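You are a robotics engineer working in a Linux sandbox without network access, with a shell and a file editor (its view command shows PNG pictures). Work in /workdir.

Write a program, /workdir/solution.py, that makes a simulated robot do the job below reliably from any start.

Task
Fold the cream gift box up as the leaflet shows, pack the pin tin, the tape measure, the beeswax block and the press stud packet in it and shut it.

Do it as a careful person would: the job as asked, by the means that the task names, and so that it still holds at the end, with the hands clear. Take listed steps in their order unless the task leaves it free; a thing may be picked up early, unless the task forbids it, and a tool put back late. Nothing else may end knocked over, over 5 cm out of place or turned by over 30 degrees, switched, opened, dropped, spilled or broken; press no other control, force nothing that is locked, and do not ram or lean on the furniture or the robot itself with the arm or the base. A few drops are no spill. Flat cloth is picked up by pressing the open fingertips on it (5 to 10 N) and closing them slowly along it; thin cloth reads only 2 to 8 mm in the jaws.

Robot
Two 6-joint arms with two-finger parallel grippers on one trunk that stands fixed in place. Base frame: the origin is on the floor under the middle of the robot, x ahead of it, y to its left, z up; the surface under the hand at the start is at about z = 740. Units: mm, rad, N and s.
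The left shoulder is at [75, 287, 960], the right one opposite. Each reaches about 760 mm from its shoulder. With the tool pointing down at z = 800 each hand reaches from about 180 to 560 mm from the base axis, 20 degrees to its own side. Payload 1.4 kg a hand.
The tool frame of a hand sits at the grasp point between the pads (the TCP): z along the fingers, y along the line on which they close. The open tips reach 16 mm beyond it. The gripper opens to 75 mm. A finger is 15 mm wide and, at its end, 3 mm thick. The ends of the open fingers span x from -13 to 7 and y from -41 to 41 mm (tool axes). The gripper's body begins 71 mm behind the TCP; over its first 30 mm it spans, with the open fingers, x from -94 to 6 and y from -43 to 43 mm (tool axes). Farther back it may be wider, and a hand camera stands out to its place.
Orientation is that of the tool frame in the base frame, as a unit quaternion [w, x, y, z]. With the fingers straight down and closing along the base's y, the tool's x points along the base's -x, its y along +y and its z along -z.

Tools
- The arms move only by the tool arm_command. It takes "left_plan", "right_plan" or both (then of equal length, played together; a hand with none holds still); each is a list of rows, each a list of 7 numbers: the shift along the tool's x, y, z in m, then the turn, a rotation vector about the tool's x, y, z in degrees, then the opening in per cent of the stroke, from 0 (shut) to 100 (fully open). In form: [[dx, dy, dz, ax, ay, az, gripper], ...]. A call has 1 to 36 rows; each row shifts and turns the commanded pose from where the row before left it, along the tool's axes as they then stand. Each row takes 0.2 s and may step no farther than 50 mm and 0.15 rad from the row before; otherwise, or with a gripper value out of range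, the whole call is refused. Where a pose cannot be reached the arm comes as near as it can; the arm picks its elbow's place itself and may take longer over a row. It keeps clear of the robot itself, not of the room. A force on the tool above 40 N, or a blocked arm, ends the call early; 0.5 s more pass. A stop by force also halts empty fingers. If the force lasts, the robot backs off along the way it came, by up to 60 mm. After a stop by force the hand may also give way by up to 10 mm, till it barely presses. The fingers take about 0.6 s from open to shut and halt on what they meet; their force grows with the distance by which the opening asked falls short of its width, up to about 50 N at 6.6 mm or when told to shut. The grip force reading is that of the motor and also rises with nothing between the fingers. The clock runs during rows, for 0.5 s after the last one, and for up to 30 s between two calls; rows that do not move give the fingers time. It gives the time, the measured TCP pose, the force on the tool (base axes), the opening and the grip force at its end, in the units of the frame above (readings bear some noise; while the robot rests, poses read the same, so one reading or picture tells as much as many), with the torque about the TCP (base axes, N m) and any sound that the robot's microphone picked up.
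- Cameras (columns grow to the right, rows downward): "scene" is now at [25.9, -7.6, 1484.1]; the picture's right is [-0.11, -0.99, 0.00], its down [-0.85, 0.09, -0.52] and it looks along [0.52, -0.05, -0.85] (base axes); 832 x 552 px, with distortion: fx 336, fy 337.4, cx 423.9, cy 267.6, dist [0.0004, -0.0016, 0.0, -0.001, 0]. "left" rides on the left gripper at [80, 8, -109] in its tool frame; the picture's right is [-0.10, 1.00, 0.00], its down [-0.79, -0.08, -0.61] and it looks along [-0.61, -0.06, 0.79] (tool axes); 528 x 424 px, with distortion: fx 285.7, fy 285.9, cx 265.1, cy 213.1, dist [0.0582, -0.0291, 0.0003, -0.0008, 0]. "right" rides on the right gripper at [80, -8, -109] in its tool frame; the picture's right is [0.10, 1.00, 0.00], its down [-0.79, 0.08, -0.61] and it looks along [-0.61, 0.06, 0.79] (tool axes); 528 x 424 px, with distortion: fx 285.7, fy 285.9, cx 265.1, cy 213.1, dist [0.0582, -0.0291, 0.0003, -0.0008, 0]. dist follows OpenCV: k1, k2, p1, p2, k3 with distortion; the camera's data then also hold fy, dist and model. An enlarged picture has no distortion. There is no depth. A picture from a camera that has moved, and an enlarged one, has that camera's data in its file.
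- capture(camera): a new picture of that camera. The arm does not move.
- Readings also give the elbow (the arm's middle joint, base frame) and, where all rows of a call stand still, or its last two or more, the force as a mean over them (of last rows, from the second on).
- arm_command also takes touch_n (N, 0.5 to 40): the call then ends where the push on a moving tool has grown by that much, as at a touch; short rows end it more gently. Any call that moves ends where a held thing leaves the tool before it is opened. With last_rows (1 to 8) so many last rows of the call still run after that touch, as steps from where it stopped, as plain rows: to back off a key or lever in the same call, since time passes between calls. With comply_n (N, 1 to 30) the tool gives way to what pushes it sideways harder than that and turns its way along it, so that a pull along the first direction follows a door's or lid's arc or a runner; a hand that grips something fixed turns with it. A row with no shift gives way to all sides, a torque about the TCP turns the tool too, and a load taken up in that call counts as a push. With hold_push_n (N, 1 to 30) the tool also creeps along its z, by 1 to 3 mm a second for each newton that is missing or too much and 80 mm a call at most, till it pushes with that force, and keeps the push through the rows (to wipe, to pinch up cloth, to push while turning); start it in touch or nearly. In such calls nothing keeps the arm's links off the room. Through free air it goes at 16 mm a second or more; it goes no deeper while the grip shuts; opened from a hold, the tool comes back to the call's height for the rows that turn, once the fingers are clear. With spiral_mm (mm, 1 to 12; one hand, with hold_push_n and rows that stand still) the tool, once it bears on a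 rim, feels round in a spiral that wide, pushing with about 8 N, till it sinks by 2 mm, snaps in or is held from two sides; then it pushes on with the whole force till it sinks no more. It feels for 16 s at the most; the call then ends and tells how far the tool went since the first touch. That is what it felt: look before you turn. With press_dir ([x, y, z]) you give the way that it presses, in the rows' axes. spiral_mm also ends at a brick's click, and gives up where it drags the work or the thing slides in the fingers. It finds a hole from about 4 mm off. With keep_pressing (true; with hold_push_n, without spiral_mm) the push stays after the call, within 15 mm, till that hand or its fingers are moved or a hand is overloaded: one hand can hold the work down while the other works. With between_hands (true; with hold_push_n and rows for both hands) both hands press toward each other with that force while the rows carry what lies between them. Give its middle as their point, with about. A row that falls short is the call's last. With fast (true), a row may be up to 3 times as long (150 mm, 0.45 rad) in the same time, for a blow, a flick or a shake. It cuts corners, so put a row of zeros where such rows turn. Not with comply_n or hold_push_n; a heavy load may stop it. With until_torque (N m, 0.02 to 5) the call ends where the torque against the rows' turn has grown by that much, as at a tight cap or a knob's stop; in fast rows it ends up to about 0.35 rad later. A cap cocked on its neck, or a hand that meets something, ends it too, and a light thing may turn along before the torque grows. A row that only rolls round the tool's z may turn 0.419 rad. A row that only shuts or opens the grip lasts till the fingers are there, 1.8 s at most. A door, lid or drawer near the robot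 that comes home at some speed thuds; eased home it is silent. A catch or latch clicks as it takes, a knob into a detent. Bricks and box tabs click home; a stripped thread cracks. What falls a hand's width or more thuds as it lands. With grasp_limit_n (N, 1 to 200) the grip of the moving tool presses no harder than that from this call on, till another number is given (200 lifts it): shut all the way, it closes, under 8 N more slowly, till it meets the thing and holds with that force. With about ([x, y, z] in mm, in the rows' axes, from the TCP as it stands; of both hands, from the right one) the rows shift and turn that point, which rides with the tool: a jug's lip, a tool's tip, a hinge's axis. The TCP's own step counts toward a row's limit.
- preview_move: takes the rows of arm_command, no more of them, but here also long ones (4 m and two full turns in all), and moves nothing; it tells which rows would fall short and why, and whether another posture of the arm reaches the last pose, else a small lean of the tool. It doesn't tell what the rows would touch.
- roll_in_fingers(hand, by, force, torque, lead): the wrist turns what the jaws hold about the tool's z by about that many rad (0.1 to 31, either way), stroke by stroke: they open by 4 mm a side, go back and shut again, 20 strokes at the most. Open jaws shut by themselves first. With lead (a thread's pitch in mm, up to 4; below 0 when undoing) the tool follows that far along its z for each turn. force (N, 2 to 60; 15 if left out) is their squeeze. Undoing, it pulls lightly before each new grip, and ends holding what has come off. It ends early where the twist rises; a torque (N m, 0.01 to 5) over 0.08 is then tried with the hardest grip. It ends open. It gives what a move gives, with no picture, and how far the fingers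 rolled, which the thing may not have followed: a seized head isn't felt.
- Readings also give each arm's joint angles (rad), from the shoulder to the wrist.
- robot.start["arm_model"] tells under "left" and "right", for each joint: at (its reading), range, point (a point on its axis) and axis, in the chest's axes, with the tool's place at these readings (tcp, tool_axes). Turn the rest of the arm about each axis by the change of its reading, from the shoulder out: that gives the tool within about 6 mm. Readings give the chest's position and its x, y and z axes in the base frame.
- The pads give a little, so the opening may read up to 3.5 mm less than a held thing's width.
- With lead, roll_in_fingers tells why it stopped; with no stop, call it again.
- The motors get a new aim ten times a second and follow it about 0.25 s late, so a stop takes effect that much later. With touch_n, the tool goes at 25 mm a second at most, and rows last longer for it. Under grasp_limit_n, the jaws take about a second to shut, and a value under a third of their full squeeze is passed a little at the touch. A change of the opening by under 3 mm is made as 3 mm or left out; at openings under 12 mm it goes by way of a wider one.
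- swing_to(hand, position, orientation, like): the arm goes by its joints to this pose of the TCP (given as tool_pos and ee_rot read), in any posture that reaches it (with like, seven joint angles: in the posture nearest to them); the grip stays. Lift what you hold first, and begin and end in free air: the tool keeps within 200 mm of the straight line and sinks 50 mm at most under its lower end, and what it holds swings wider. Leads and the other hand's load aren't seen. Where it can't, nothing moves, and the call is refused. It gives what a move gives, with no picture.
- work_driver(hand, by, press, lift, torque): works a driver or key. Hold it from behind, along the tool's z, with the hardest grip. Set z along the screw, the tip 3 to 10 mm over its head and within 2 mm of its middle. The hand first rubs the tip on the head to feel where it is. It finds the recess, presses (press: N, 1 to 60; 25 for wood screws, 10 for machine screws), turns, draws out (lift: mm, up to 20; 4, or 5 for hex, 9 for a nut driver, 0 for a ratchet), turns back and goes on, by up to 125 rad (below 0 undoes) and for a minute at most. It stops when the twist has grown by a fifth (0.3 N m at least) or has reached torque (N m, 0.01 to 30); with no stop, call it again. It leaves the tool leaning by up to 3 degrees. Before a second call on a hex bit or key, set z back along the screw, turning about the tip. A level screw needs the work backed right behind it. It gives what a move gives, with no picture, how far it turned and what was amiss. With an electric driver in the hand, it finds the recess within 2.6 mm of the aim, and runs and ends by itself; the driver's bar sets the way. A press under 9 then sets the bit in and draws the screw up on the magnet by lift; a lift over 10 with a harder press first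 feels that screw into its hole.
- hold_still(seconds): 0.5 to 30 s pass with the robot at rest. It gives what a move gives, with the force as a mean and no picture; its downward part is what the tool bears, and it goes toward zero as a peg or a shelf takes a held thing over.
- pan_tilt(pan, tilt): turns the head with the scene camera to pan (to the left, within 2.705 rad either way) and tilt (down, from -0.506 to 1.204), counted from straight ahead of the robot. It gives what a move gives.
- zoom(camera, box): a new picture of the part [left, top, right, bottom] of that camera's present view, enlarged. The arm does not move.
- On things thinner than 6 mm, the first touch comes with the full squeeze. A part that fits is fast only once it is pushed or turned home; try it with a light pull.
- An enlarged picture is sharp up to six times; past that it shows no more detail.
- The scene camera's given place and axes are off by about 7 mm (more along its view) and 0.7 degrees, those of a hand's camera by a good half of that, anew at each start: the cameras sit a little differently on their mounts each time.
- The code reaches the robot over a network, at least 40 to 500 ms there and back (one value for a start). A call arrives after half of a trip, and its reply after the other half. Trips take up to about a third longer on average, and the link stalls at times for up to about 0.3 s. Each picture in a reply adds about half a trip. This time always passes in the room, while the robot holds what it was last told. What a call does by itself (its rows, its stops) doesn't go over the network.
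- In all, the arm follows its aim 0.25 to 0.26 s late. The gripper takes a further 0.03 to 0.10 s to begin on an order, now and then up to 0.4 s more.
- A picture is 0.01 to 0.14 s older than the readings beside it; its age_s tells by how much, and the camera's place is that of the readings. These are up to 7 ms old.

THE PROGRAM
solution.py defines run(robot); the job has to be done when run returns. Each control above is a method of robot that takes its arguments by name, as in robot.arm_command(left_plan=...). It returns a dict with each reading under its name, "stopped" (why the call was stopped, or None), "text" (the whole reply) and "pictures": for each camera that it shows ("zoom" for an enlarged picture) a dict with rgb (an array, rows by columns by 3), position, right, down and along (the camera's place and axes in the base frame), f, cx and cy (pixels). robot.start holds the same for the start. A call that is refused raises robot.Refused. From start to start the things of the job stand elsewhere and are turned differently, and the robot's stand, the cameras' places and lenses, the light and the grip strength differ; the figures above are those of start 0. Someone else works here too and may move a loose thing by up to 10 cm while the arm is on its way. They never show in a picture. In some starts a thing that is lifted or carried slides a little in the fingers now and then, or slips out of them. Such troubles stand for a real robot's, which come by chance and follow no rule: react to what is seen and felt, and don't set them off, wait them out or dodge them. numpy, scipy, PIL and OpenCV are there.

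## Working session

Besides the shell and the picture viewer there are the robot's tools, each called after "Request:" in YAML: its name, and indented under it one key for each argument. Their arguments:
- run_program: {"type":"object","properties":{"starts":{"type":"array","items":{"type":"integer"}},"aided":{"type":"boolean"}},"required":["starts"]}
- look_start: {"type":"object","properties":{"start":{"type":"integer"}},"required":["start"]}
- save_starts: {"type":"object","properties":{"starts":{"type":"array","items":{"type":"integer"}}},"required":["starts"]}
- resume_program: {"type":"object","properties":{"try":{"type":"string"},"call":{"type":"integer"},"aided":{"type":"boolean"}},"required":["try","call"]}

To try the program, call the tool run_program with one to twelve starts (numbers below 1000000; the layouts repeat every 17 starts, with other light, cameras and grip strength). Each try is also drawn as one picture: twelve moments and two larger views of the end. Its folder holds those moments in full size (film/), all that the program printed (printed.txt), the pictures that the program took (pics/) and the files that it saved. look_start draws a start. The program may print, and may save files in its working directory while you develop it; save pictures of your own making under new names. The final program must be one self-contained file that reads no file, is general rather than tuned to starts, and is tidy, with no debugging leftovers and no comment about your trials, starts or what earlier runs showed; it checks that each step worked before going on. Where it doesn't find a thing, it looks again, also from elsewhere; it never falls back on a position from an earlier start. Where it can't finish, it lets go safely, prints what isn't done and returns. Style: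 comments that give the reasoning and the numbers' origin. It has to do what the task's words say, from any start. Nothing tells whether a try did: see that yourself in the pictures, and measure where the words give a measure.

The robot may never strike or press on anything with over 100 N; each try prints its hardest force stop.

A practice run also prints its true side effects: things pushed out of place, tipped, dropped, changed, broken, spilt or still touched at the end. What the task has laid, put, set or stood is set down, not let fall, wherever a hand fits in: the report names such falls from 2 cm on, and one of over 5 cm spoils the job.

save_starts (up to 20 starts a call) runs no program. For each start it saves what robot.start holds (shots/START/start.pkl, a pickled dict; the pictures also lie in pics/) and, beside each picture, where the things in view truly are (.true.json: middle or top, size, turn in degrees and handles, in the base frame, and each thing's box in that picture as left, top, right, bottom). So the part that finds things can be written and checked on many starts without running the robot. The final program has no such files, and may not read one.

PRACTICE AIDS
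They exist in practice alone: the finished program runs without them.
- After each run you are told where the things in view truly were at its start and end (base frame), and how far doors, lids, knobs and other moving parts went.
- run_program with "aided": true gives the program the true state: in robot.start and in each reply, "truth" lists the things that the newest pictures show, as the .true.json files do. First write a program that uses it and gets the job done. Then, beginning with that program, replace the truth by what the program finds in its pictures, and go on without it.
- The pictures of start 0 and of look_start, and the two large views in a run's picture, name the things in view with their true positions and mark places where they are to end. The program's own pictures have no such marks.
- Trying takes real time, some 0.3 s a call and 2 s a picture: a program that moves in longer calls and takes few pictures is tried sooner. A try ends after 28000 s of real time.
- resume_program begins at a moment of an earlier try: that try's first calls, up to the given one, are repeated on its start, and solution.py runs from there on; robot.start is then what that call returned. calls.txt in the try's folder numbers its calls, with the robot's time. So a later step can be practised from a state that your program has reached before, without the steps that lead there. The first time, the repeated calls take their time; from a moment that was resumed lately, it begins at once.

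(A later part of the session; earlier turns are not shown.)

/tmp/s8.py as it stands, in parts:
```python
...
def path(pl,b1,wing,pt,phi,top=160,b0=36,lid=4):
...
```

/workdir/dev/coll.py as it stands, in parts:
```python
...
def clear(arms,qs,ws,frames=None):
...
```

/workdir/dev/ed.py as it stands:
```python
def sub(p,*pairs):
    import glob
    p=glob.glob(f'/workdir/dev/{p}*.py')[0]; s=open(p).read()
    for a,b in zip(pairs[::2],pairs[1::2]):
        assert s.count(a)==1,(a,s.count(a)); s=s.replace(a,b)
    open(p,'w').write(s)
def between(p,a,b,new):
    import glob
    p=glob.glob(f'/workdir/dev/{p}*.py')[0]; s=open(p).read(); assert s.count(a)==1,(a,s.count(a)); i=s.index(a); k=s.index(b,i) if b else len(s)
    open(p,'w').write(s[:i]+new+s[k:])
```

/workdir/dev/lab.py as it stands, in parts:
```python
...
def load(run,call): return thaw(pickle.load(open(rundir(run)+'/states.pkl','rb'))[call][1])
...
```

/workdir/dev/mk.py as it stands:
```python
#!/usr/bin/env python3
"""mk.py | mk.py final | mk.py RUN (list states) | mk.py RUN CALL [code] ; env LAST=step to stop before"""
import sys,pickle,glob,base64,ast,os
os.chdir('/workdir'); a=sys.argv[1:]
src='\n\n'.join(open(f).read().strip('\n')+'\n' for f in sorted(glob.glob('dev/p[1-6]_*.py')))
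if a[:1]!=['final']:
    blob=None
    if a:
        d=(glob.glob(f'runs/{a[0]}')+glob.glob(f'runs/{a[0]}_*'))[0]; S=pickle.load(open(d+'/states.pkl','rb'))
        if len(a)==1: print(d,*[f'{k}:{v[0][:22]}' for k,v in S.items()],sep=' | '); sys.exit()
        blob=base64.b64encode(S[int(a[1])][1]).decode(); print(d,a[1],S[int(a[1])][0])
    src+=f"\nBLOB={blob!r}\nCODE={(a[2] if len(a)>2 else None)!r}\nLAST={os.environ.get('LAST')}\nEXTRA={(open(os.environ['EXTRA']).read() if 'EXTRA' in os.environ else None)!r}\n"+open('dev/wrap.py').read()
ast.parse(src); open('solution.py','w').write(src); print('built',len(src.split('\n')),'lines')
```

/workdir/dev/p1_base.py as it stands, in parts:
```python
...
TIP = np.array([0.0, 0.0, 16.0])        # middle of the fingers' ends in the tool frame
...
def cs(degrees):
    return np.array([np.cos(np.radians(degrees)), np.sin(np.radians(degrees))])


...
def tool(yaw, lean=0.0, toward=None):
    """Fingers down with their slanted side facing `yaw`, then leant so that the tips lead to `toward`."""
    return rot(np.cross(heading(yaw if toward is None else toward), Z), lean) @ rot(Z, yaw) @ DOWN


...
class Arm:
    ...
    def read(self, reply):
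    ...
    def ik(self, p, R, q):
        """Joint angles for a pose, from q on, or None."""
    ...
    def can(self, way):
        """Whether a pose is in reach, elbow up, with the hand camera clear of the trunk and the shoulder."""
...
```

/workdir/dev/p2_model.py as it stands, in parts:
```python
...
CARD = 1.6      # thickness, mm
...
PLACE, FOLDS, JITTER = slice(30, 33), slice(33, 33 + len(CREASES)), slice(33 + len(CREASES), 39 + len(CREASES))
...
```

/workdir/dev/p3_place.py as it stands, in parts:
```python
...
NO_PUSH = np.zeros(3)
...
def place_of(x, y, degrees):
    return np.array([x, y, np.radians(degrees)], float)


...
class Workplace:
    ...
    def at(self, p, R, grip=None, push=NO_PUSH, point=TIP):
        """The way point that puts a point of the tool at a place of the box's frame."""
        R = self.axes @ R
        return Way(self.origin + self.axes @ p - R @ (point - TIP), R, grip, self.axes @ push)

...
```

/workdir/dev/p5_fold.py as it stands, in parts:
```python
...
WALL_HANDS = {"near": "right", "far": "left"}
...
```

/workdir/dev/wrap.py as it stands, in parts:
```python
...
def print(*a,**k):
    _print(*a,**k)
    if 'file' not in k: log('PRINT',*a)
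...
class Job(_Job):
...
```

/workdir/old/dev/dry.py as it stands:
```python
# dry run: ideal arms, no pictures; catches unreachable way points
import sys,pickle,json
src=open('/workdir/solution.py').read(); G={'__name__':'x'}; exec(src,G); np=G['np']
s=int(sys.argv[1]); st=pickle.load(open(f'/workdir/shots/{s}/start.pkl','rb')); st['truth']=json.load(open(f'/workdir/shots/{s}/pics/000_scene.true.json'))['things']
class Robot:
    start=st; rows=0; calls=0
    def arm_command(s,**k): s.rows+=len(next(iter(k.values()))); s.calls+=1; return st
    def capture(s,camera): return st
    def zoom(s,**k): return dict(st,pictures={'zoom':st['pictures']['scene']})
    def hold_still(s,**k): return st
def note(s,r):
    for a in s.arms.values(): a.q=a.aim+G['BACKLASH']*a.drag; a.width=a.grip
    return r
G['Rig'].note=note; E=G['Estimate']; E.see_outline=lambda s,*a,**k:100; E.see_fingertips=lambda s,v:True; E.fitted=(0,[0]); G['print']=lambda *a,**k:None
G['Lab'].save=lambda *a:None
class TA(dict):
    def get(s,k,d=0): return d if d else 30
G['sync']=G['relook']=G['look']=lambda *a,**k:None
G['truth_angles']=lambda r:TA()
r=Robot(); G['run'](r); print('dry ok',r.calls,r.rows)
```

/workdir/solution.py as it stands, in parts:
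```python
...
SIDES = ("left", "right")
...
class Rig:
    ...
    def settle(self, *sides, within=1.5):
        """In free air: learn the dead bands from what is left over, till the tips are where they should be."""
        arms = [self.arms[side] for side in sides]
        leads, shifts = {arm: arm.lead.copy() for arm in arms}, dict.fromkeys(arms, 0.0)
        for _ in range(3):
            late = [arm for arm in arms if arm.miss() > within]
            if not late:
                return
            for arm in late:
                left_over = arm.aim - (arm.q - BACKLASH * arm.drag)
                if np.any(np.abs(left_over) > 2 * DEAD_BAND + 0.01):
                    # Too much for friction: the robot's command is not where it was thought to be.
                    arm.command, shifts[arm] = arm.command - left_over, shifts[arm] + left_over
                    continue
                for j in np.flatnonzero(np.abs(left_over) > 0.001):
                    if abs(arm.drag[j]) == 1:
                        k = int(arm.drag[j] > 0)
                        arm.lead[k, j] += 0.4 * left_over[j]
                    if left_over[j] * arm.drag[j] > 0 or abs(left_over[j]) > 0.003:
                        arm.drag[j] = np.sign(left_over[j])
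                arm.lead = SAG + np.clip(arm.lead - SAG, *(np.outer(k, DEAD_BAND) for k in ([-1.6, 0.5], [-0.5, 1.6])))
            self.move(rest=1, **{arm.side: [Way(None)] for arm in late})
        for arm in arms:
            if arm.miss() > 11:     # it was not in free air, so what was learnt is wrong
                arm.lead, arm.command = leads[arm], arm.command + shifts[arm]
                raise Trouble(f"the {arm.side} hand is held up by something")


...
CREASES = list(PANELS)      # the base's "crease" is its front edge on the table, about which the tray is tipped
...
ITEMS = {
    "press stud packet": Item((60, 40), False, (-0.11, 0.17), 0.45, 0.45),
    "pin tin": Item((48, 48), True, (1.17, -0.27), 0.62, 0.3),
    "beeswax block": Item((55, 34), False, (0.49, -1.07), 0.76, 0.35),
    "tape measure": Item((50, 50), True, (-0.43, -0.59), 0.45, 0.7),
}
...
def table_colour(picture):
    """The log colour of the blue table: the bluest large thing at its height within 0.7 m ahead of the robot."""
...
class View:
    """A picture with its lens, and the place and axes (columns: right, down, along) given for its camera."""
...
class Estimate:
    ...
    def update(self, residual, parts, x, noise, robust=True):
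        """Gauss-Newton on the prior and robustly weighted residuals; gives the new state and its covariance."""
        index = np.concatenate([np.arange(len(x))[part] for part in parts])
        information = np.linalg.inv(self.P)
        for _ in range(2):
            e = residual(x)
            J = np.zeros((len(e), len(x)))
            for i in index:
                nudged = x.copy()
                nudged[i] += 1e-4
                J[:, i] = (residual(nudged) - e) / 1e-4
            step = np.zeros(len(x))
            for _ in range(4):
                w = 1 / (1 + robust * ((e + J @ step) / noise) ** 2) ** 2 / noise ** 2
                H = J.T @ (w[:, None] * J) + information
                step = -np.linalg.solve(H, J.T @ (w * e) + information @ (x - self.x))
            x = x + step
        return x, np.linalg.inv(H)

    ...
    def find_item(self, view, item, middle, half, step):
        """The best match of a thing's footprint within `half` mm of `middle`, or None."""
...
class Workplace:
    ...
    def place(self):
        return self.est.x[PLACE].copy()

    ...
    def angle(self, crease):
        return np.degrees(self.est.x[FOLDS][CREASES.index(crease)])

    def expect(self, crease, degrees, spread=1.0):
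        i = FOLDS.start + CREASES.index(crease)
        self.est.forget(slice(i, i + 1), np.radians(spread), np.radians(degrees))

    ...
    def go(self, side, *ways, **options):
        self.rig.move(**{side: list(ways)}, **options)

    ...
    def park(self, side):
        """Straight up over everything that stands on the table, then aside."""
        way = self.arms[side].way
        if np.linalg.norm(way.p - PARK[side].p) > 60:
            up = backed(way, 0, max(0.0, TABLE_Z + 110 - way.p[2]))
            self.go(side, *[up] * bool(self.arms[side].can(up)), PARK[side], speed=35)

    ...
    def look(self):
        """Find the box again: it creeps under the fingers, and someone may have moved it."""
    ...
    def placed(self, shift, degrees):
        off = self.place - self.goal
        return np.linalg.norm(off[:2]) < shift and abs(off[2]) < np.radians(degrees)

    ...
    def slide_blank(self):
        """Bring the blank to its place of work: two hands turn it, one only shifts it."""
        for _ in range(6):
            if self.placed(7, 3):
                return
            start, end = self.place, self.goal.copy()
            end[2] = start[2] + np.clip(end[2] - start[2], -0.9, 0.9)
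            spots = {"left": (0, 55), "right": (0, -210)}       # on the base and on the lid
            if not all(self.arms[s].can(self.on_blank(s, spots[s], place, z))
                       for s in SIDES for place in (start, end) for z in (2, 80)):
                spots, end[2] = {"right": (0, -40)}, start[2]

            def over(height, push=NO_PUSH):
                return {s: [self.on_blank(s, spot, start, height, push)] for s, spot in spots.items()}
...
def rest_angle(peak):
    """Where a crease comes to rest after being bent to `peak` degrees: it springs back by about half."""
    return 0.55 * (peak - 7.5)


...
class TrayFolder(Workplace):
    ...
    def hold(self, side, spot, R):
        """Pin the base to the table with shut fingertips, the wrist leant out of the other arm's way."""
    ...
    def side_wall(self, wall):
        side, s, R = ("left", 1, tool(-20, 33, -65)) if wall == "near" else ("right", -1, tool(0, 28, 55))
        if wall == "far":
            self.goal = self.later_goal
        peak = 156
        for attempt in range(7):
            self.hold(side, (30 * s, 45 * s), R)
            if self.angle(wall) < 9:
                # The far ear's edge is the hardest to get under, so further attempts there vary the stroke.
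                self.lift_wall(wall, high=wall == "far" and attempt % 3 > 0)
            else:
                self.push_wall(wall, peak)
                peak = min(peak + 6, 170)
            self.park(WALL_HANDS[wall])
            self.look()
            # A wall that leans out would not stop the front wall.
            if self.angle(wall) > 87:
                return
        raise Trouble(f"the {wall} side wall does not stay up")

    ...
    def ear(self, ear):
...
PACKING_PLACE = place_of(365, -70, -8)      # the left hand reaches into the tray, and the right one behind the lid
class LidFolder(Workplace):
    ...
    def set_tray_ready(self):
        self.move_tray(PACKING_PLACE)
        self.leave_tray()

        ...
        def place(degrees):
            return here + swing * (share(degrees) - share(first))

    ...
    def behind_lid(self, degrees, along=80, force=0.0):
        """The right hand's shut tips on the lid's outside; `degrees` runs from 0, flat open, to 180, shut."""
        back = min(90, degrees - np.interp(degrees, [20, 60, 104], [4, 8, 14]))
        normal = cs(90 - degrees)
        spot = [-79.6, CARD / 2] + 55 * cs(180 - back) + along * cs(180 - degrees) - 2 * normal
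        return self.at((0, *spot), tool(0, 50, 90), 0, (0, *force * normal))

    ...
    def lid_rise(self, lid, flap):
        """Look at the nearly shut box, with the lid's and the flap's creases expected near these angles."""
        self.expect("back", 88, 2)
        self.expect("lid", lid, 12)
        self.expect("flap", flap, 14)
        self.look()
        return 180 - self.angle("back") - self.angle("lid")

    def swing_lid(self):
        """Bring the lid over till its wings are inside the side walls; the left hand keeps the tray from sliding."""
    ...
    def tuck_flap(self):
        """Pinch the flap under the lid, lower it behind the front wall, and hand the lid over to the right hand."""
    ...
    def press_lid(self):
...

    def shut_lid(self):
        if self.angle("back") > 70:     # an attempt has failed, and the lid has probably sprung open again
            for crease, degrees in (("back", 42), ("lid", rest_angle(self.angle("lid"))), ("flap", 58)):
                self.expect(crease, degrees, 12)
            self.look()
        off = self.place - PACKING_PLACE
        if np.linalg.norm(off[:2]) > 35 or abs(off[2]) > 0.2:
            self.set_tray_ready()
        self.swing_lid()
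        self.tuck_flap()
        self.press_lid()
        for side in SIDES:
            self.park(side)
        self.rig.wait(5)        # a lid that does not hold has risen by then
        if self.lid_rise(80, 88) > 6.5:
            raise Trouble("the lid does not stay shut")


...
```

View /workdir/m1.png

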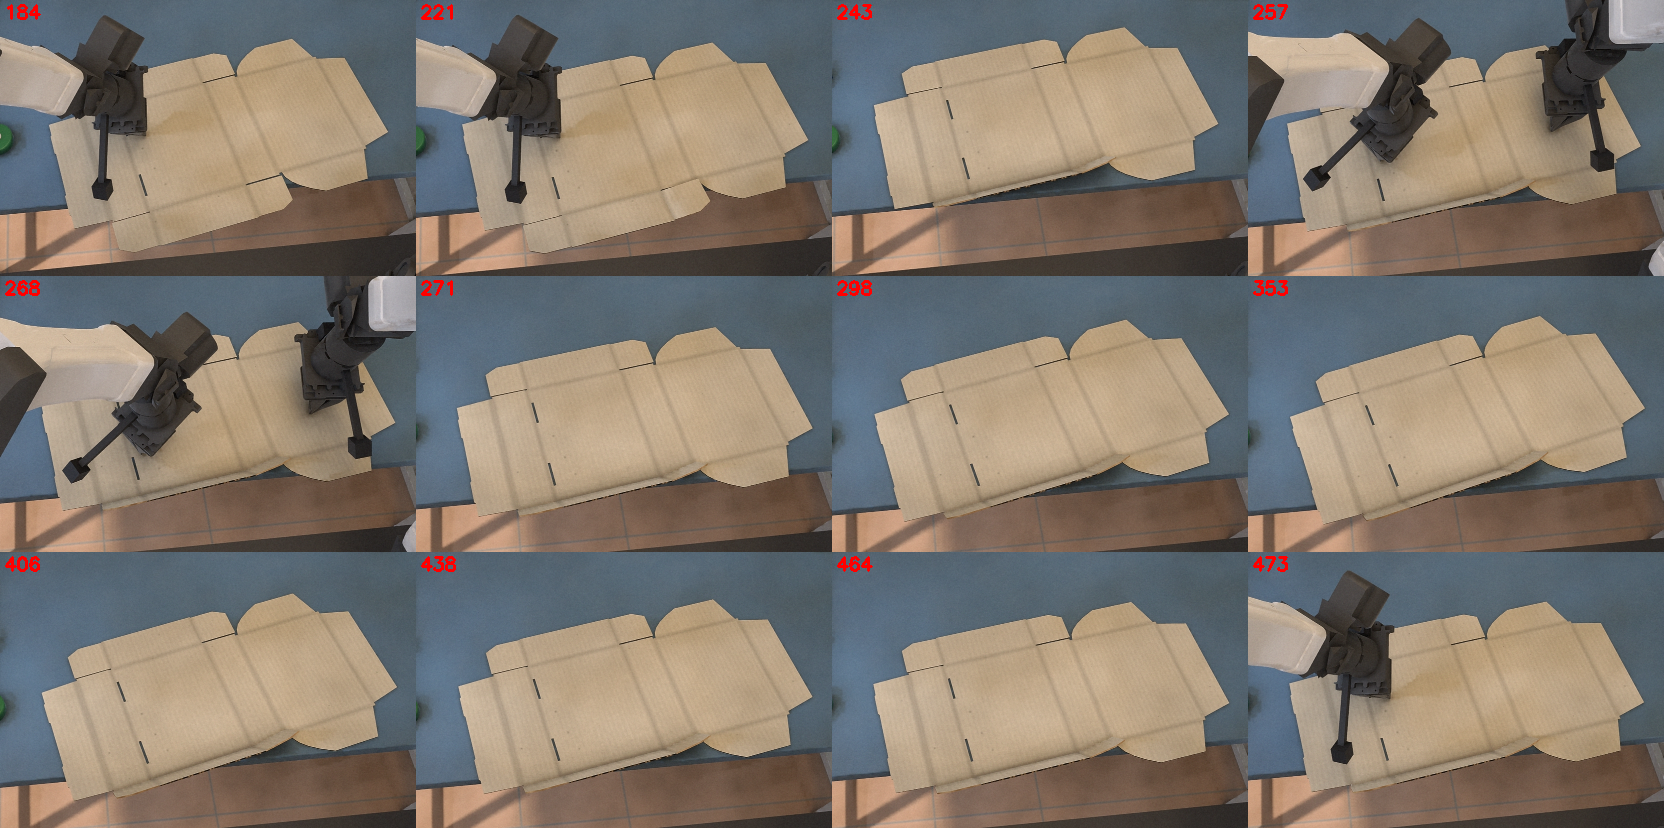

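```bash
cd /workdir; cat dev/lab.py | cut -c1-260; cat > /tmp/c.py <<'EOF'
exec(open('/workdir/dev/lab.py').read())
st=pickle.load(open('/workdir/shots/1/start.pkl','rb'))
class R_: start=st
j=Job(R_()); j.est.x[PLACE]=place_of(380,-110,10)
for wall,hs,R in (("near","left",tool(-20,33,-65)),("far","right",tool(0,28,55))):
    side,s=WALL_HANDS[wall],1 if wall=="far" else -1
    hw=j.at((-30*s,-45*s,0),R,0); a=j.arms[hs]; qh=a.ik(hw.p,hw.R,a.q)
    cam=hw.p+hw.R@(np.array([80,8,-109.])-TIP); print(wall,'holder cam',((cam-j.origin)@j.axes).round())
    for goal in (72,84,97,110,123,136,150,156):
        w=(np.array([55*cs(goal)[0]+1,np.clip(55*cs(goal)[1]-13,5,43)]) if goal<90 else 42*cs(goal)+[1,CARD])
        o=[]
        for grip in (66,44):
            toward=90*-s-np.interp(w[0],[20,60],[20,0] if s<0 else [0,0])
            y=j.at((s*(96+w[0]),25*s,w[1]),tool(-90*s,38 if s>0 else 30,toward),grip,NO_PUSH,np.array([7.0,grip/2,16.0]))
            b=j.arms[side]; q=b.ik(y.p,y.R,b.q)
            c=clear(j.arms,{hs:qh,side:q},{hs:0,side:grip}); o.append((grip,round(c['hands'][0]),c['hands'][1]))
        print(goal,o)
EOF
python3 /tmp/c.py; python3 - <<'EOF'
import pickle
J=pickle.load(open('/workdir/runs/076_start6/joints.pkl','rb')) if __import__('os').path.exists('/workdir/runs/076_start6/joints.pkl') else None
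print(type(J), J and len(J), J and J[0])
EOF
grep -A12 "^149 " runs/076_start6/log.txt | grep -v "File\|^ " | cut -c1-420; grep -A9 -- "-- stand_back (call 149)" runs/076_start6/log.txt | cut -c1-140;  grep -A40 -- "-- stand_back (call 149)" runs/076_start6/log.txt | grep "push_wall\|LOOK" | cut -c1-140
```

```text
# offline helpers: exec this.  load(run,call) -> job restored from states.pkl / looks.pkl
import pickle,glob,json,sys,os,io
src=''.join(open(f).read() for f in sorted(glob.glob('/workdir/dev/p[1-6]_*.py'))); src=src.replace('< beyond / 2','< 1e9') if 'dry' in sys.argv[0] else src; exec(compile(src,'sol','exec'))
exec(open('/workdir/dev/coll.py').read())
_w=open('/workdir/dev/wrap.py').read(); G={}
exec(_w[_w.index('def enc('):_w.index('_Job=Job')]); exec(_w[_w.index('TN={'):_w.index('LOGF=')])
np.set_printoptions(precision=1,suppress=True,linewidth=220)
class Dummy: n=0; ang={}
def rundir(run): return sorted(glob.glob(f'/workdir/runs/{run}*'),key=len)[0]
def thaw(blob): j=Job.__new__(Job); restore(j,Dummy(),blob); return j
def load(run,call): return thaw(pickle.load(open(rundir(run)+'/states.pkl','rb'))[call][1])
def looks(run): return pickle.load(open(rundir(run)+'/looks.pkl','rb'))
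def pic_of(run,n):
    fs=[f for f in sorted(glob.glob(rundir(run)+'/pics/*.png'),key=lambda f:int(os.path.basename(f).split('_')[0])) if not os.path.basename(f).startswith('000')]
    ns=[int(l.split()[0]) for l in open(rundir(run)+'/calls.txt') if l.split()[-1] in('zoom','capture')]
    return dict(zip(ns[::-1],fs[::-1]))[n]
def view_of(run,rec,job):
    from PIL import Image
    f=pic_of(run,rec['n']); d=json.load(open(f[:-4]+'.json')); d['rgb']=np.array(Image.open(f).convert('RGB')); return View(d,rec['camera'],job.tables[rec['camera']])
def gaps(job,frames=None,**ways):
    qs={h:job.arms[h].ik(w.p,w.R,job.arms[h].aim+job.arms[h].offset) for h,w in ways.items()}
    if any(q is None for q in qs.values()): return 'unreachable'
    return ' '.join(f'{k}={d:.0f}({n})' for k,(d,n) in clear(job.arms,{h:q-job.arms[h].offset for h,q in qs.items()},{h:w.grip for h,w in ways.items()},frames).items() if d<70)
near holder cam [-67. 132.  71.]
72 [(66, 66, 'body-finger'), (44, 75, 'body-finger')]
84 [(66, 63, 'body-finger'), (44, 70, 'body-finger')]
97 [(66, 58, 'body-finger'), (44, 65, 'body-finger')]
110 [(66, 54, 'body-finger'), (44, 60, 'body-finger')]
123 [(66, 48, 'body-finger'), (44, 55, 'body-finger')]
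136 [(66, 43, 'body-finger'), (44, 49, 'body-finger')]
150 [(66, 37, 'body-finger'), (44, 43, 'body-finger')]
156 [(66, 34, 'body-finger'), (44, 41, 'body-finger')]
far holder cam [-141.  -81.   92.]
72 [(66, 45, 'finger-body'), (44, 48, 'finger-body')]
84 [(66, 47, 'finger-body'), (44, 46, 'finger-body')]
97 [(66, 46, 'finger-body'), (44, 46, 'finger-body')]
110 [(66, 46, 'finger-body'), (44, 47, 'finger-body')]
123 [(66, 45, 'finger-body'), (44, 44, 'finger-body')]
136 [(66, 44, 'finger-body'), (44, 43, 'finger-body')]
150 [(66, 41, 'finger-body'), (44, 41, 'finger-body')]
156 [(66, 40, 'finger-body'), (44, 39, 'finger-body')]
<class 'list'> 1170 {'n': 1, 'who': 'park', 'side': 'left', 'rows': array([[-0.63695934,  0.08511731,  1.7116282 ,  1.35455655,  1.57303629,
        -0.62694574],
       [-0.52374869,  0.11919317,  1.68869929,  1.32907023,  1.56232144,
        -0.51322881],
       [-0.42371573,  0.14207437,  1.67178859,  1.31898709,  1.55643933,
        -0.41568447],
       [-0.32859019,  0.17613177,  1.6431672 ,  1.31109677,  1.55613487,
        -0.32304511],
       [-0.23959414,  0.22060143,  1.6008597 ,  1.3064877 ,  1.5574174 ,
        -0.23653461],
       [-0.23959414,  0.22060143,  1.6008597 ,  1.3064877 ,  1.5574174 ,
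        -0.23653461]]), 'command': array([-0.23959414,  0.22060143,  1.6008597 ,  1.3064877 ,  1.5574174 ,
       -0.23653461]), 'aim': array([-0.24959414,  0.19760143,  1.6236597 ,  1.3204877 ,  1.57079033,
       -0.24953461]), 'drag': array([ 1.        ,  1.        , -1.        , -1.        , -0.92227094,
        1.        ]), 'q': array([-0.24389824,  0.20619985,  1.62023334,  1.31204223,  1.56192598,
       -0.25298145]), 'lead': array([[-0.007, -0.022, -0.022, -0.013, -0.012, -0.012],
       [ 0.007,  0.022,  0.01 ,  0.015,  0.012,  0.012]]), 'push': array([0., 0., 0.]), 'width': 74.9, 'force': array([-6.4, -0.5, -2.5]), 'stopped': None, 'z': np.float64(218.16792769164283), 'settle': False}
149 336 push_wall  R[-50 -17  48] e[5.6 2.7 5.1] f[ 2.   0.  -1.1] w44.2  near=118 nbe=2 back=-0 stopped in row 3 (left hand): the force on the tool passed its limit at 40 N (the readings are from after the stop); the commanded pose is now the mea
Traceback (most recent call last):
-- stand_back (call 149)
150 337 stand_back  L[27 43  4] e[-0.2 -0.6  0.8] f w0.0  near=72 nbe=9
151 339 stand_back  L[26 39  7] e[-0.8 -4.8  3.5] f w15.8  near=71
152 340 stand_back  R[-54 -18  47] e[-1.3 -0.4 -0.3] f w44.2  near=70
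153 342 stand_back  R[-56 -19  46] e[-3.4 -0.9 -0.9] f w60.1  near=61
154 345 stand_back  L[14 63 31] e[-3.4  0.1 -5.3] f w15.8  front=0
155 349 park  L[ 12 494 220] e[-1.8  1.5  0.3] f w74.9 
156 351 stand_back  R[-58 -36  89] e[1.2 1.4 7.5] f w60.1 
157 357 park  R[-134 -357  226] e[-2.4 -0.7  6.3] f w74.9 
== STEP 6 fold up the near side wall (call 157, cpu 15)
   LOOK [ 425.7 -107.5    4.3] d[-7.3 -0.5  0.3] near:15>61/61 nfe:-0>-1/0 nbe:9>8/9
   LOOK [ 425.6 -107.6    4.2] d[-7.4 -0.6  0.2]
   LOOK [ 389.1 -107.9    6.9] d[-6.9 -0.9 -0.1]
   LOOK [ 387.4 -107.8    8.8] d[-7.6 -0.8 -0.2]
   LOOK [ 385.1 -106.3    9.7] d[-7.9 -1.3  0.7]
```

```bash
cd /workdir; cut -c1-240 dev/coll.py; cat > /tmp/c.py <<'EOF'
exec(open('/workdir/dev/lab.py').read())
J=pickle.load(open('/workdir/runs/076_start6/joints.pkl','rb'))
for e in J:
    if 146<=e['n']<=150: print(e['n'],e['side'],e['force'])
st=pickle.load(open('/workdir/shots/1/start.pkl','rb'))
class R_: start=st
j=Job(R_())
for gx in (380,361):
  j.est.x[PLACE]=place_of(gx,-110,10)
  for u,v,yaw,lean in ((30,45,-20,33),(42,45,-20,33),(30,45,-10,33),(38,45,-10,33),(30,45,0,33),(38,45,0,33),(38,45,-5,33),(38,45,10,33)):
    R=tool(yaw,lean,-65); hs='left'; side,s='right',-1
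    hw=j.at((u,v,0),R,0); a=j.arms[hs]; qh=a.ik(hw.p,hw.R,a.q)
    cam=((hw.p+hw.R@(np.array([80,8,-109.])-TIP)-j.origin)@j.axes)
    least={}
    for goal in (72,84,97,110,123,136,150,156):
        w=(np.array([55*cs(goal)[0]+1,np.clip(55*cs(goal)[1]-13,5,43)]) if goal<90 else 42*cs(goal)+[1,CARD])
        grip=66 if w[0]>-5 else 44
        y=j.at((s*(96+w[0]),25*s,w[1]),tool(-90*s,30,90),grip,NO_PUSH,np.array([7.0,grip/2,16.0]))
        b=j.arms[side]; q=b.ik(y.p,y.R,b.q)
        for k,vv in clear(j.arms,{hs:qh,side:q},{hs:0,side:grip}).items():
            if k[0] in 'lh': least[k]=min(least.get(k,(1e9,)),vv)
    m=np.degrees(np.minimum(qh-a.limits[:,0],a.limits[:,1]-qh))
    print(gx,(u,v,yaw,lean),'cam',cam.round(),'r',round(np.hypot(cam[0]+96,cam[2])),{k:(round(x[0]),x[1]) for k,x in least.items() if x[0]<120},'lim',round(m.min()),m.argmin(),a.can(hw),np.degrees(qh).round())
EOF
python3 /tmp/c.py; grep -h "robot's body" runs/0[78]*/printed.txt | cut -c1-260 | sort | uniq -c | head; sed -n 14,40p dev/p4_items.py; sed -n 157,161p dev/p4_items.py
```

```text
# offline clearance model (exec'ed after p1,p2)
def hand_cloud(w):
    F=[]
    for z in np.arange(15,-62,-7.):
        t=np.interp(z,[-55,-10,16],[27,7,2]); x0=np.interp(z,[-60,-30,16],[-94,-48,-6])
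        for x in np.linspace(x0,7,2+int((7-x0)/9)):
            for s in (1,-1): F+=[(x,s*w/2,z,0),(x,s*(w/2+t),z,0)]
    B=[(x,y,z,6) for x in np.linspace(-88,0,6) for y in np.linspace(-41,41,6) for z in (-77,-86)]
    B+=[(-44,0,z,29) for z in (-110,-125,-140)]
    C=[(x,0,-119,7) for x in np.arange(-10,80,12)]+[(86,0,-116,17)]
    return [np.array(a,float) for a in (F,B,C)]
def cloud(arm,q,w):
    p,R,J,pts=arm.fk(q); ax=J[3:].T; o={}
    for n,a in zip(('finger','body','cam'),hand_cloud(w)): o[n]=np.c_[p+(a[:,:3]-TIP)@R.T,a[:,3]]
    c5=pts[4]+ax[4]*39.4
    m=[np.r_[c5-ax[4]*d,30] for d in (0,20,40,58)]
    m+=[np.r_[c5-ax[4]*55*(1-k)+(pts[3]-c5)*k,30] for k in (.3,.6)]
    m+=[np.r_[pts[3]+ax[3]*d,33] for d in (-15,15)]
    o['wrist']=np.array(m)
    o['arm']=np.array([np.r_[pts[3]+(pts[2]-pts[3])*k,36] for k in np.linspace(.1,1,8)])
    return o
def dist(a,b):
    d=np.linalg.norm(a[:,None,:3]-b[None,:,:3],axis=2)-a[:,None,3]-b[None,:,3]; return d.min()
def panel_dist(a,frames):
    out={}
    for n,(R,t) in frames.items():
        l=(a[:,:3]-t)@R; P=np.array(PANELS[n][3],float); Q=np.roll(P,-1,0); e=Q-P
        k=np.clip(((l[:,None,:2]-P)*e).sum(2)/((e*e).sum(1)+1e-9),0,1); d=np.linalg.norm(l[:,None,:2]-P-k[...,None]*e,axis=2).min(1)
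        cr=((P[:,1]>l[:,None,1])!=(Q[:,1]>l[:,None,1]))&(l[:,None,0]<P[:,0]+(l[:,None,1]-P[:,1])*e[:,0]/np.where(e[:,1]==0,1,e[:,1]))
        d[cr.sum(1)%2==1]=0
        out[n]=(np.hypot(d,l[:,2])-a[:,3]-.8).min()
    return out
def clear(arms,qs,ws,frames=None):
    C={h:cloud(arms[h],qs[h],ws[h]) for h in qs}; o={}
    if len(C)==2:
        d,n=min((dist(a,b),i+'-'+j) for i,a in C['left'].items() for j,b in C['right'].items()); o['hands']=(d,n)
    for h,c in C.items():
        o[h[0]+'tab']=min(((a[:,2]-a[:,3]).min()-740,n) for n,a in c.items() if n!='finger')
        o[h[0]+'slab']=min(((np.linalg.norm(np.maximum(0,np.c_[a[:,0]-150,a[:,2]-845,np.abs(a[:,1])-450]),axis=1)-a[:,3]).min(),n) for n,a in c.items())
        o[h[0]+'leaf']=min((((560-a[:,0])*.866+(a[:,2]-740)*.5-a[:,3]+1000*(a[:,1]>60)+1000*(a[:,2]>1040)).min(),n) for n,a in c.items())
        pts=arms[h].fk(qs[h])[3]; own=np.array([np.r_[pts[1]+(pts[2]-pts[1])*k,34] for k in np.linspace(0,1,12)]+[np.r_[pts[0][:2],z,42] for z in (860,885,910,935)])
        o[h[0]+'own']=min((dist(c[n],own),n) for n in ('finger','body','cam'))
        if frames: o[h[0]+'box']=min((d,n+'-'+k) for n,a in c.items() if n!='finger' for k,d in panel_dist(a,frames).items())
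    return o
146 left [-1.   0.8 16.9]
146 right [-1.2 -1.2 -3. ]
147 left [-1.3 -0.3 16.9]
147 right [-2.2 -0.9 -3.9]
148 left [-0.3  1.  16.6]
148 right [-8.1 -0.1  1.8]
149 left [ 0.6 -1.4  0.8]
149 right [ 1.5  1.  -1.8]
150 left [ 0.6 -1.   1.7]
150 right [ 2.5  0.5 -2.7]
380 (30, 45, -20, 33) cam [-67. 132.  71.] r 77 {'hands': (30, 'body-finger'), 'ltab': (56, 'body'), 'lslab': (114, 'cam')} lim 73 1 True [ 41.  45. 102.   1.  82.  33.]
380 (42, 45, -20, 33) cam [-55. 132.  71.] r 82 {'hands': (35, 'body-finger'), 'ltab': (56, 'body'), 'lleaf': (113, 'finger')} lim 71 1 True [40. 47. 99.  2. 82. 32.]
380 (30, 45, -10, 33) cam [-73. 121.  76.] r 80 {'hands': (36, 'body-finger'), 'ltab': (54, 'body'), 'lslab': (112, 'cam')} lim 72 2 True [ 40.  45. 103.  -0.  82.  43.]
380 (38, 45, -10, 33) cam [-65. 121.  76.] r 82 {'hands': (37, 'body-finger'), 'ltab': (54, 'body'), 'lslab': (120, 'cam'), 'lleaf': (114, 'finger')} lim 72 1 True [ 39.  46. 101.   1.  82.  42.]
380 (30, 45, 0, 33) cam [-76. 109.  82.] r 85 {'hands': (38, 'body-finger'), 'ltab': (52, 'body'), 'lslab': (112, 'cam')} lim 66 5 True [ 40.  45. 104.  -1.  82.  52.]
380 (38, 45, 0, 33) cam [-68. 109.  82.] r 87 {'hands': (39, 'body-finger'), 'ltab': (52, 'body'), 'lleaf': (114, 'finger')} lim 67 5 True [ 39.  46. 103.  -0.  81.  51.]
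380 (38, 45, -5, 33) cam [-67. 115.  79.] r 85 {'hands': (39, 'body-finger'), 'ltab': (53, 'body'), 'lslab': (120, 'cam'), 'lleaf': (114, 'finger')} lim 72 5 True [ 39.  46. 102.   0.  81.  46.]
380 (38, 45, 10, 33) cam [-69.  97.  89.] r 93 {'hands': (39, 'body-finger'), 'ltab': (50, 'body'), 'lleaf': (116, 'finger')} lim 57 5 True [ 38.  46. 104.  -2.  81.  61.]
361 (30, 45, -20, 33) cam [-67. 132.  71.] r 77 {'hands': (30, 'body-finger'), 'ltab': (56, 'body'), 'lslab': (95, 'cam')} lim 69 2 True [ 43.  43. 106.  -2.  83.  35.]
361 (42, 45, -20, 33) cam [-55. 132.  71.] r 82 {'hands': (35, 'body-finger'), 'ltab': (56, 'body'), 'lslab': (107, 'cam')} lim 71 2 True [ 41.  44. 104.  -0.  83.  34.]
361 (30, 45, -10, 33) cam [-73. 121.  76.] r 80 {'hands': (36, 'body-finger'), 'ltab': (54, 'body'), 'lslab': (93, 'cam')} lim 68 2 True [ 42.  43. 107.  -3.  83.  44.]
361 (38, 45, -10, 33) cam [-65. 121.  76.] r 82 {'hands': (37, 'body-finger'), 'ltab': (54, 'body'), 'lslab': (101, 'cam')} lim 69 2 True [ 41.  44. 106.  -2.  82.  43.]
361 (30, 45, 0, 33) cam [-76. 109.  82.] r 85 {'hands': (38, 'body-finger'), 'ltab': (52, 'body'), 'lslab': (93, 'cam')} lim 65 5 True [ 41.  43. 109.  -4.  83.  53.]
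361 (38, 45, 0, 33) cam [-68. 109.  82.] r 87 {'hands': (39, 'body-finger'), 'ltab': (52, 'body'), 'lslab': (101, 'cam')} lim 65 5 True [ 40.  44. 107.  -3.  82.  53.]
361 (38, 45, -5, 33) cam [-67. 115.  79.] r 85 {'hands': (39, 'body-finger'), 'ltab': (53, 'body'), 'lslab': (101, 'cam')} lim 69 2 True [ 41.  44. 106.  -2.  82.  48.]
361 (38, 45, 10, 33) cam [-69.  97.  89.] r 93 {'hands': (39, 'body-finger'), 'ltab': (50, 'body'), 'lslab': (104, 'cam')} lim 56 5 True [ 40.  44. 109.  -4.  82.  62.]
      2 Standing back: left hand out of reach, approached as far as the arm can: row 1 (row 1: the arm would meet the robot's body; short by 14.0 mm and 0.0 rad)
      2 Standing back: left hand out of reach, approached as far as the arm can: row 1 (row 1: the arm would meet the robot's body; short by 17.0 mm and 0.0 rad)
      1 Standing back: left hand out of reach, approached as far as the arm can: row 2 (row 2: the arm would meet the robot's body; short by 5.0 mm and 0.0 rad)
      1 Standing back: left hand out of reach, approached as far as the arm can: row 3 (row 3: the arm would meet the robot's body; short by 10.0 mm and 0.0 rad)
      1 Standing back: left hand out of reach, approached as far as the arm can: row 3 (row 3: the arm would meet the robot's body; short by 5.0 mm and 0.0 rad)
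      1 Standing back: left hand out of reach, approached as far as the arm can: row 3 (row 3: the arm would meet the robot's body; short by 6.0 mm and 0.0 rad)
      1 Standing back: left hand out of reach, approached as far as the arm can: row 3 (row 3: the arm would meet the robot's body; short by 7.0 mm and 0.0 rad)
      1 Standing back: left hand out of reach, approached as far as the arm can: row 4 (row 4: the arm would meet the robot's body; short by 8.0 mm and 0.0 rad)
      3 Trying to fold in the lid's flap: right hand out of reach, approached as far as the arm can: row 2 (row 2: the arm would meet the robot's body; short by 4.0 mm and 0.0 rad)
      3 Trying to fold in the lid's flap: right hand out of reach, approached as far as the arm can: row 3 (row 3: the arm would meet the robot's body; short by 10.0 mm and 0.0 rad)
class Packer(Workplace):
    """Finds the things and carries them with the left hand, on whose side they lie."""

    def __init__(self, robot):
        super().__init__(robot)
        self.items, self.holding = {}, None

    def see_items(self):
        """Find all things from the head; the hand's camera looks for what is hidden from there."""
        self.park("left")
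        view = self.zoom(np.array([[x, y, TABLE_Z] for x in (230, 690) for y in (-200, 440)]), 5)
        self.items, views = {}, [view]
        for spot in ((270, 250), (300, 40), (430, 150), None):
            for name, item in ITEMS.items():
                seen = self.est.find_item(views[-1], item, (450, 120), (250, 330), 2)
                if seen and seen.score > self.items.get(name, NOT_SEEN).score:
                    self.items[name] = seen
            # A thing in full view scores over 0.7; less may be a part of it, or a shadow.
            if not spot or all(self.items.get(name, NOT_SEEN).score > 0.66 for name in ITEMS):
                break
            p = np.r_[spot, TABLE_Z + 170]
            self.go("left", Way(p, tool(self.arms["left"].radial(p)[0]), 75, NO_PUSH), rest=2)
            views.append(self.picture("left"))
        if len(self.items) < len(ITEMS):
            raise Trouble("not to be seen: " + ", ".join(name for name in ITEMS if name not in self.items))
        return view

    def in_box(self, name):
        """Where a thing lies in the box's frame if it is within the walls, else None."""
        spot = (self.items[name].xy - self.place[:2]) @ self.axes[:2, :2]
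        return spot if np.all(np.abs(spot) < (96, 79)) else None
```

```bash
cd /workdir; cat > /tmp/e.py <<'EOF'
exec(open('/workdir/dev/ed.py').read())
sub('p5','''        side, s, R = ("left", 1, tool(-20, 33, -65)) if wall == "near" else ("right", -1, tool(0, 28, 55))
        if wall == "far":
            self.goal = self.later_goal
''','''        if wall == "near":
            # Turned so that the hand's camera stays 20 mm off the arc of the wall's front ear.
            holder = "left", (38, 45), tool(10, 33, -65)
        else:
            holder, self.goal = ("right", (-30, -45), tool(0, 28, 55)), self.later_goal
''',"self.hold(side, (30 * s, 45 * s), R)","self.hold(*holder)")
between('p5',"    def shut_lid(self):","        self.press_lid()\n",'''    def lid_stays_down(self):
        """Whether the lid hides the things with the hands away, as it does only once its flap is tucked in."""
        view = self.zoom(self.origin + [[-120, -120, 0], [120, 120, 0]], 10)
        sightings = (self.est.find_item(view, item, self.place[:2], (50, 50), 2) for item in ITEMS.values())
        return sum(bool(seen and seen.score > 0.5) for seen in sightings) < 2 and self.lid_rise(78, 95) < 15

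    def shut_lid(self):
        again = self.angle("back") > 70
        if again and self.lid_stays_down():
            self.go("right", self.behind_lid(150), self.behind_lid(160), speed=20, settle=True)
        else:
            if again:       # the lid has sprung open
                for crease, degrees in (("back", 42), ("lid", rest_angle(self.angle("lid"))), ("flap", 58)):
                    self.expect(crease, degrees, 12)
                self.look()
            off = self.place - PACKING_PLACE
            if np.linalg.norm(off[:2]) > 35 or abs(off[2]) > 0.2:
                self.set_tray_ready()
            self.swing_lid()
            self.tuck_flap()
''')
sub('p3','''        for _ in range(6):
            if self.placed(7, 3):
                return
''','''        for attempt in range(7):
            # The last millimetres come by stick and slip, so later rounds settle for what the folds can do with.
            if self.placed(7, 3) or attempt > 2 and self.placed(10, 4.5):
                return
''')
sub('p6',"        for _ in range(3):\n            try:\n                step()","        for _ in range(4):\n            try:\n                step()")
EOF
python3 /tmp/e.py && python3 dev/mk.py final; awk 'length>120' solution.py | wc -l; diff dev/final_c.txt solution.py | grep -c '^[<>]'
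cat > /tmp/t.py <<'EOF'
exec(open('/workdir/dev/lab.py').read())
from PIL import Image
def pic(f):
    d=json.load(open(f[:-4]+'.json')); d['rgb']=np.array(Image.open(f).convert('RGB')); return d
st=pickle.load(open('/workdir/shots/1/start.pkl','rb'))
ends={5100:(365,-69,172),5101:(358,-72,171),5102:(374,-64,173),5103:(365,-69,173),5104:(374,-68,173),5105:(370,-73,171),5106:(377,-70,172),5108:(371,-75,172),5109:(366,-84,172)}
n=lambda p:int(p.split('/')[-1][:3])
for s,(x,y,a) in ends.items():
    d=f'/workdir/runs/089_start{s}/pics/'; zs=sorted(glob.glob(d+'*_zoom.png')); last=n(sorted(glob.glob(d+'*_left.png'))[-1])
    op=[z for z in zs if n(z)>last][2]; sh=zs[-1] if s!=5109 else d+'717_zoom.png'
    table=table_colour(pic(d+'000_scene.png'))
    for tag,f in (('open',op),('shut',sh)):
        class R_:
            start=st
            def zoom(s,**k): return {'pictures':{'zoom':pic(f)}}
        j=Job(R_()); j.tables['scene']=table; j.est.x[PLACE]=place_of(x,y,a-180)
        j.scene=View(pic(sorted(glob.glob(d+'*_scene.png'))[-1]),'scene',table)
        v=View(pic(f),'scene',table)
        sc=[(lambda q:round(float(q.score),2) if q else 0)(j.est.find_item(v,it,j.place[:2],(50,50),2)) for it in ITEMS.values()]
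        for k in CREASES: j.expect(k,90,1.5)
        r=j.lid_stays_down()
        print(s,tag,n(f),sc,r,(round(180-j.angle('back')-j.angle('lid')),(j.place*[1,1,57.3]).round()) if r else '')
EOF
python3 /tmp/t.py; python3 dev/dry.py 380 6 8 2>&1 | tail; python3 dev/dry.py 361 6 8 2>&1 | tail
```

```text
built 1973 lines
0
45
5100 open 713 [0.8, 0.85, 0.95, 0.83] False 
dry 92 744
6 scoop rslab=30(cam)@1324
6 lift_wall rtab=4(body)@1373 rslab=20(cam)@1368 rlim=8(j4)@1373
6 push_wall hands=47(body-finger)@1429
7 push_wall hands=36(finger-body)@1429
dry 92 742
6 scoop rslab=13(cam)@1321
6 lift_wall rtab=-2(body)@1373 rslab=17(cam)@1368 rlim=8(j4)@1373
6 push_wall hands=47(body-finger)@1429 rslab=24(finger)@1412
7 push_wall hands=37(finger-body)@1429
Traceback (most recent call last):
  File "/tmp/t.py", line 21, in <module>
    r=j.lid_stays_down()
  File "sol", line 1890, in lid_stays_down
  File "sol", line 1806, in lid_rise
  File "sol", line 906, in look
Trouble: the box is not where it was, and is not to be seen nearby
```

```bash
cd /workdir; grep -n "^CREASES" solution.py; sed -i "s/for k in CREASES: j.expect(k,90,1.5)/for k in CREASES: j.expect(k,0 if k=='base' else 90,0.1 if k=='base' else 1.5)/" /tmp/t.py; python3 /tmp/t.py
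```

```text
361:CREASES = list(PANELS)      # the base's "crease" is its front edge on the table, about which the tray is tipped
5100 open 713 [0.8, 0.85, 0.95, 0.83] False 
5100 shut 768 [0, 0, 0, 0] True (1, array([370., -66.,  -8.]))
5101 open 589 [0.75, 0.87, 0.97, 0.74] False 
5101 shut 640 [0, 0, 0, 0] True (1, array([359., -67.,  -8.]))
5102 open 791 [0.89, 0.89, 0.96, 0.77] False 
5102 shut 840 [0, 0, 0, 0] True (0, array([371., -63.,  -7.]))
5103 open 850 [0.67, 0.86, 0.95, 0.75] False 
5103 shut 904 [0, 0, 0, 0] True (1, array([366., -68.,  -7.]))
5104 open 653 [0.83, 0.86, 0.93, 0.86] False 
5104 shut 704 [0, 0, 0, 0] True (2, array([375., -61.,  -7.]))
5105 open 624 [0.73, 0.87, 0.96, 0.84] False 
5105 shut 673 [0, 0, 0, 0] True (0, array([372., -69.,  -9.]))
5106 open 731 [0.92, 0.88, 0.93, 0.86] False 
5106 shut 787 [0, 0, 0, 0] True (1, array([375., -67.,  -8.]))
5108 open 641 [0.76, 0.86, 0.93, 0.85] False 
5108 shut 694 [0, 0, 0, 0] True (0, array([370., -72.,  -8.]))
5109 open 668 [0.77, 0.87, 0.94, 0.75] False 
5109 shut 717 [0, 0, 0, 0] True (6, array([363., -76.,  -8.]))
```

```bash
cd /workdir; cat > /tmp/d.py <<'EOF'
import sys; sys.argv=['dry.py','380','6','6']
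exec(open('/workdir/dev/dry.py').read().split("LIM=")[0])
cur=[20]; j.est.x[PLACE]=PACKING_PLACE
for k in CREASES: j.expect(k,0 if k=='base' else 90)
for s in SIDES: j.park(s)
j.lid_stays_down=lambda:True; j.lid_rise=lambda a,b:1
j.shut_lid(); print('ok',r.calls,{k[1]:{n:round(v[0]) for n,v in d.items() if v[0]<40} for k,d in least.items()})
EOF
python3 /tmp/d.py; python3 dev/mk.py final; cp solution.py dev/final_d.txt; grep -n "open(\|BLOB\|pickle" solution.py
```

```text
ok 13 {'park': {'llim': 12, 'rlim': 11}, 'shut_lid': {'llim': 12, 'rlim': 11}, 'press_lid': {'llim': 12, 'rlim': 39}}
built 1973 lines
```

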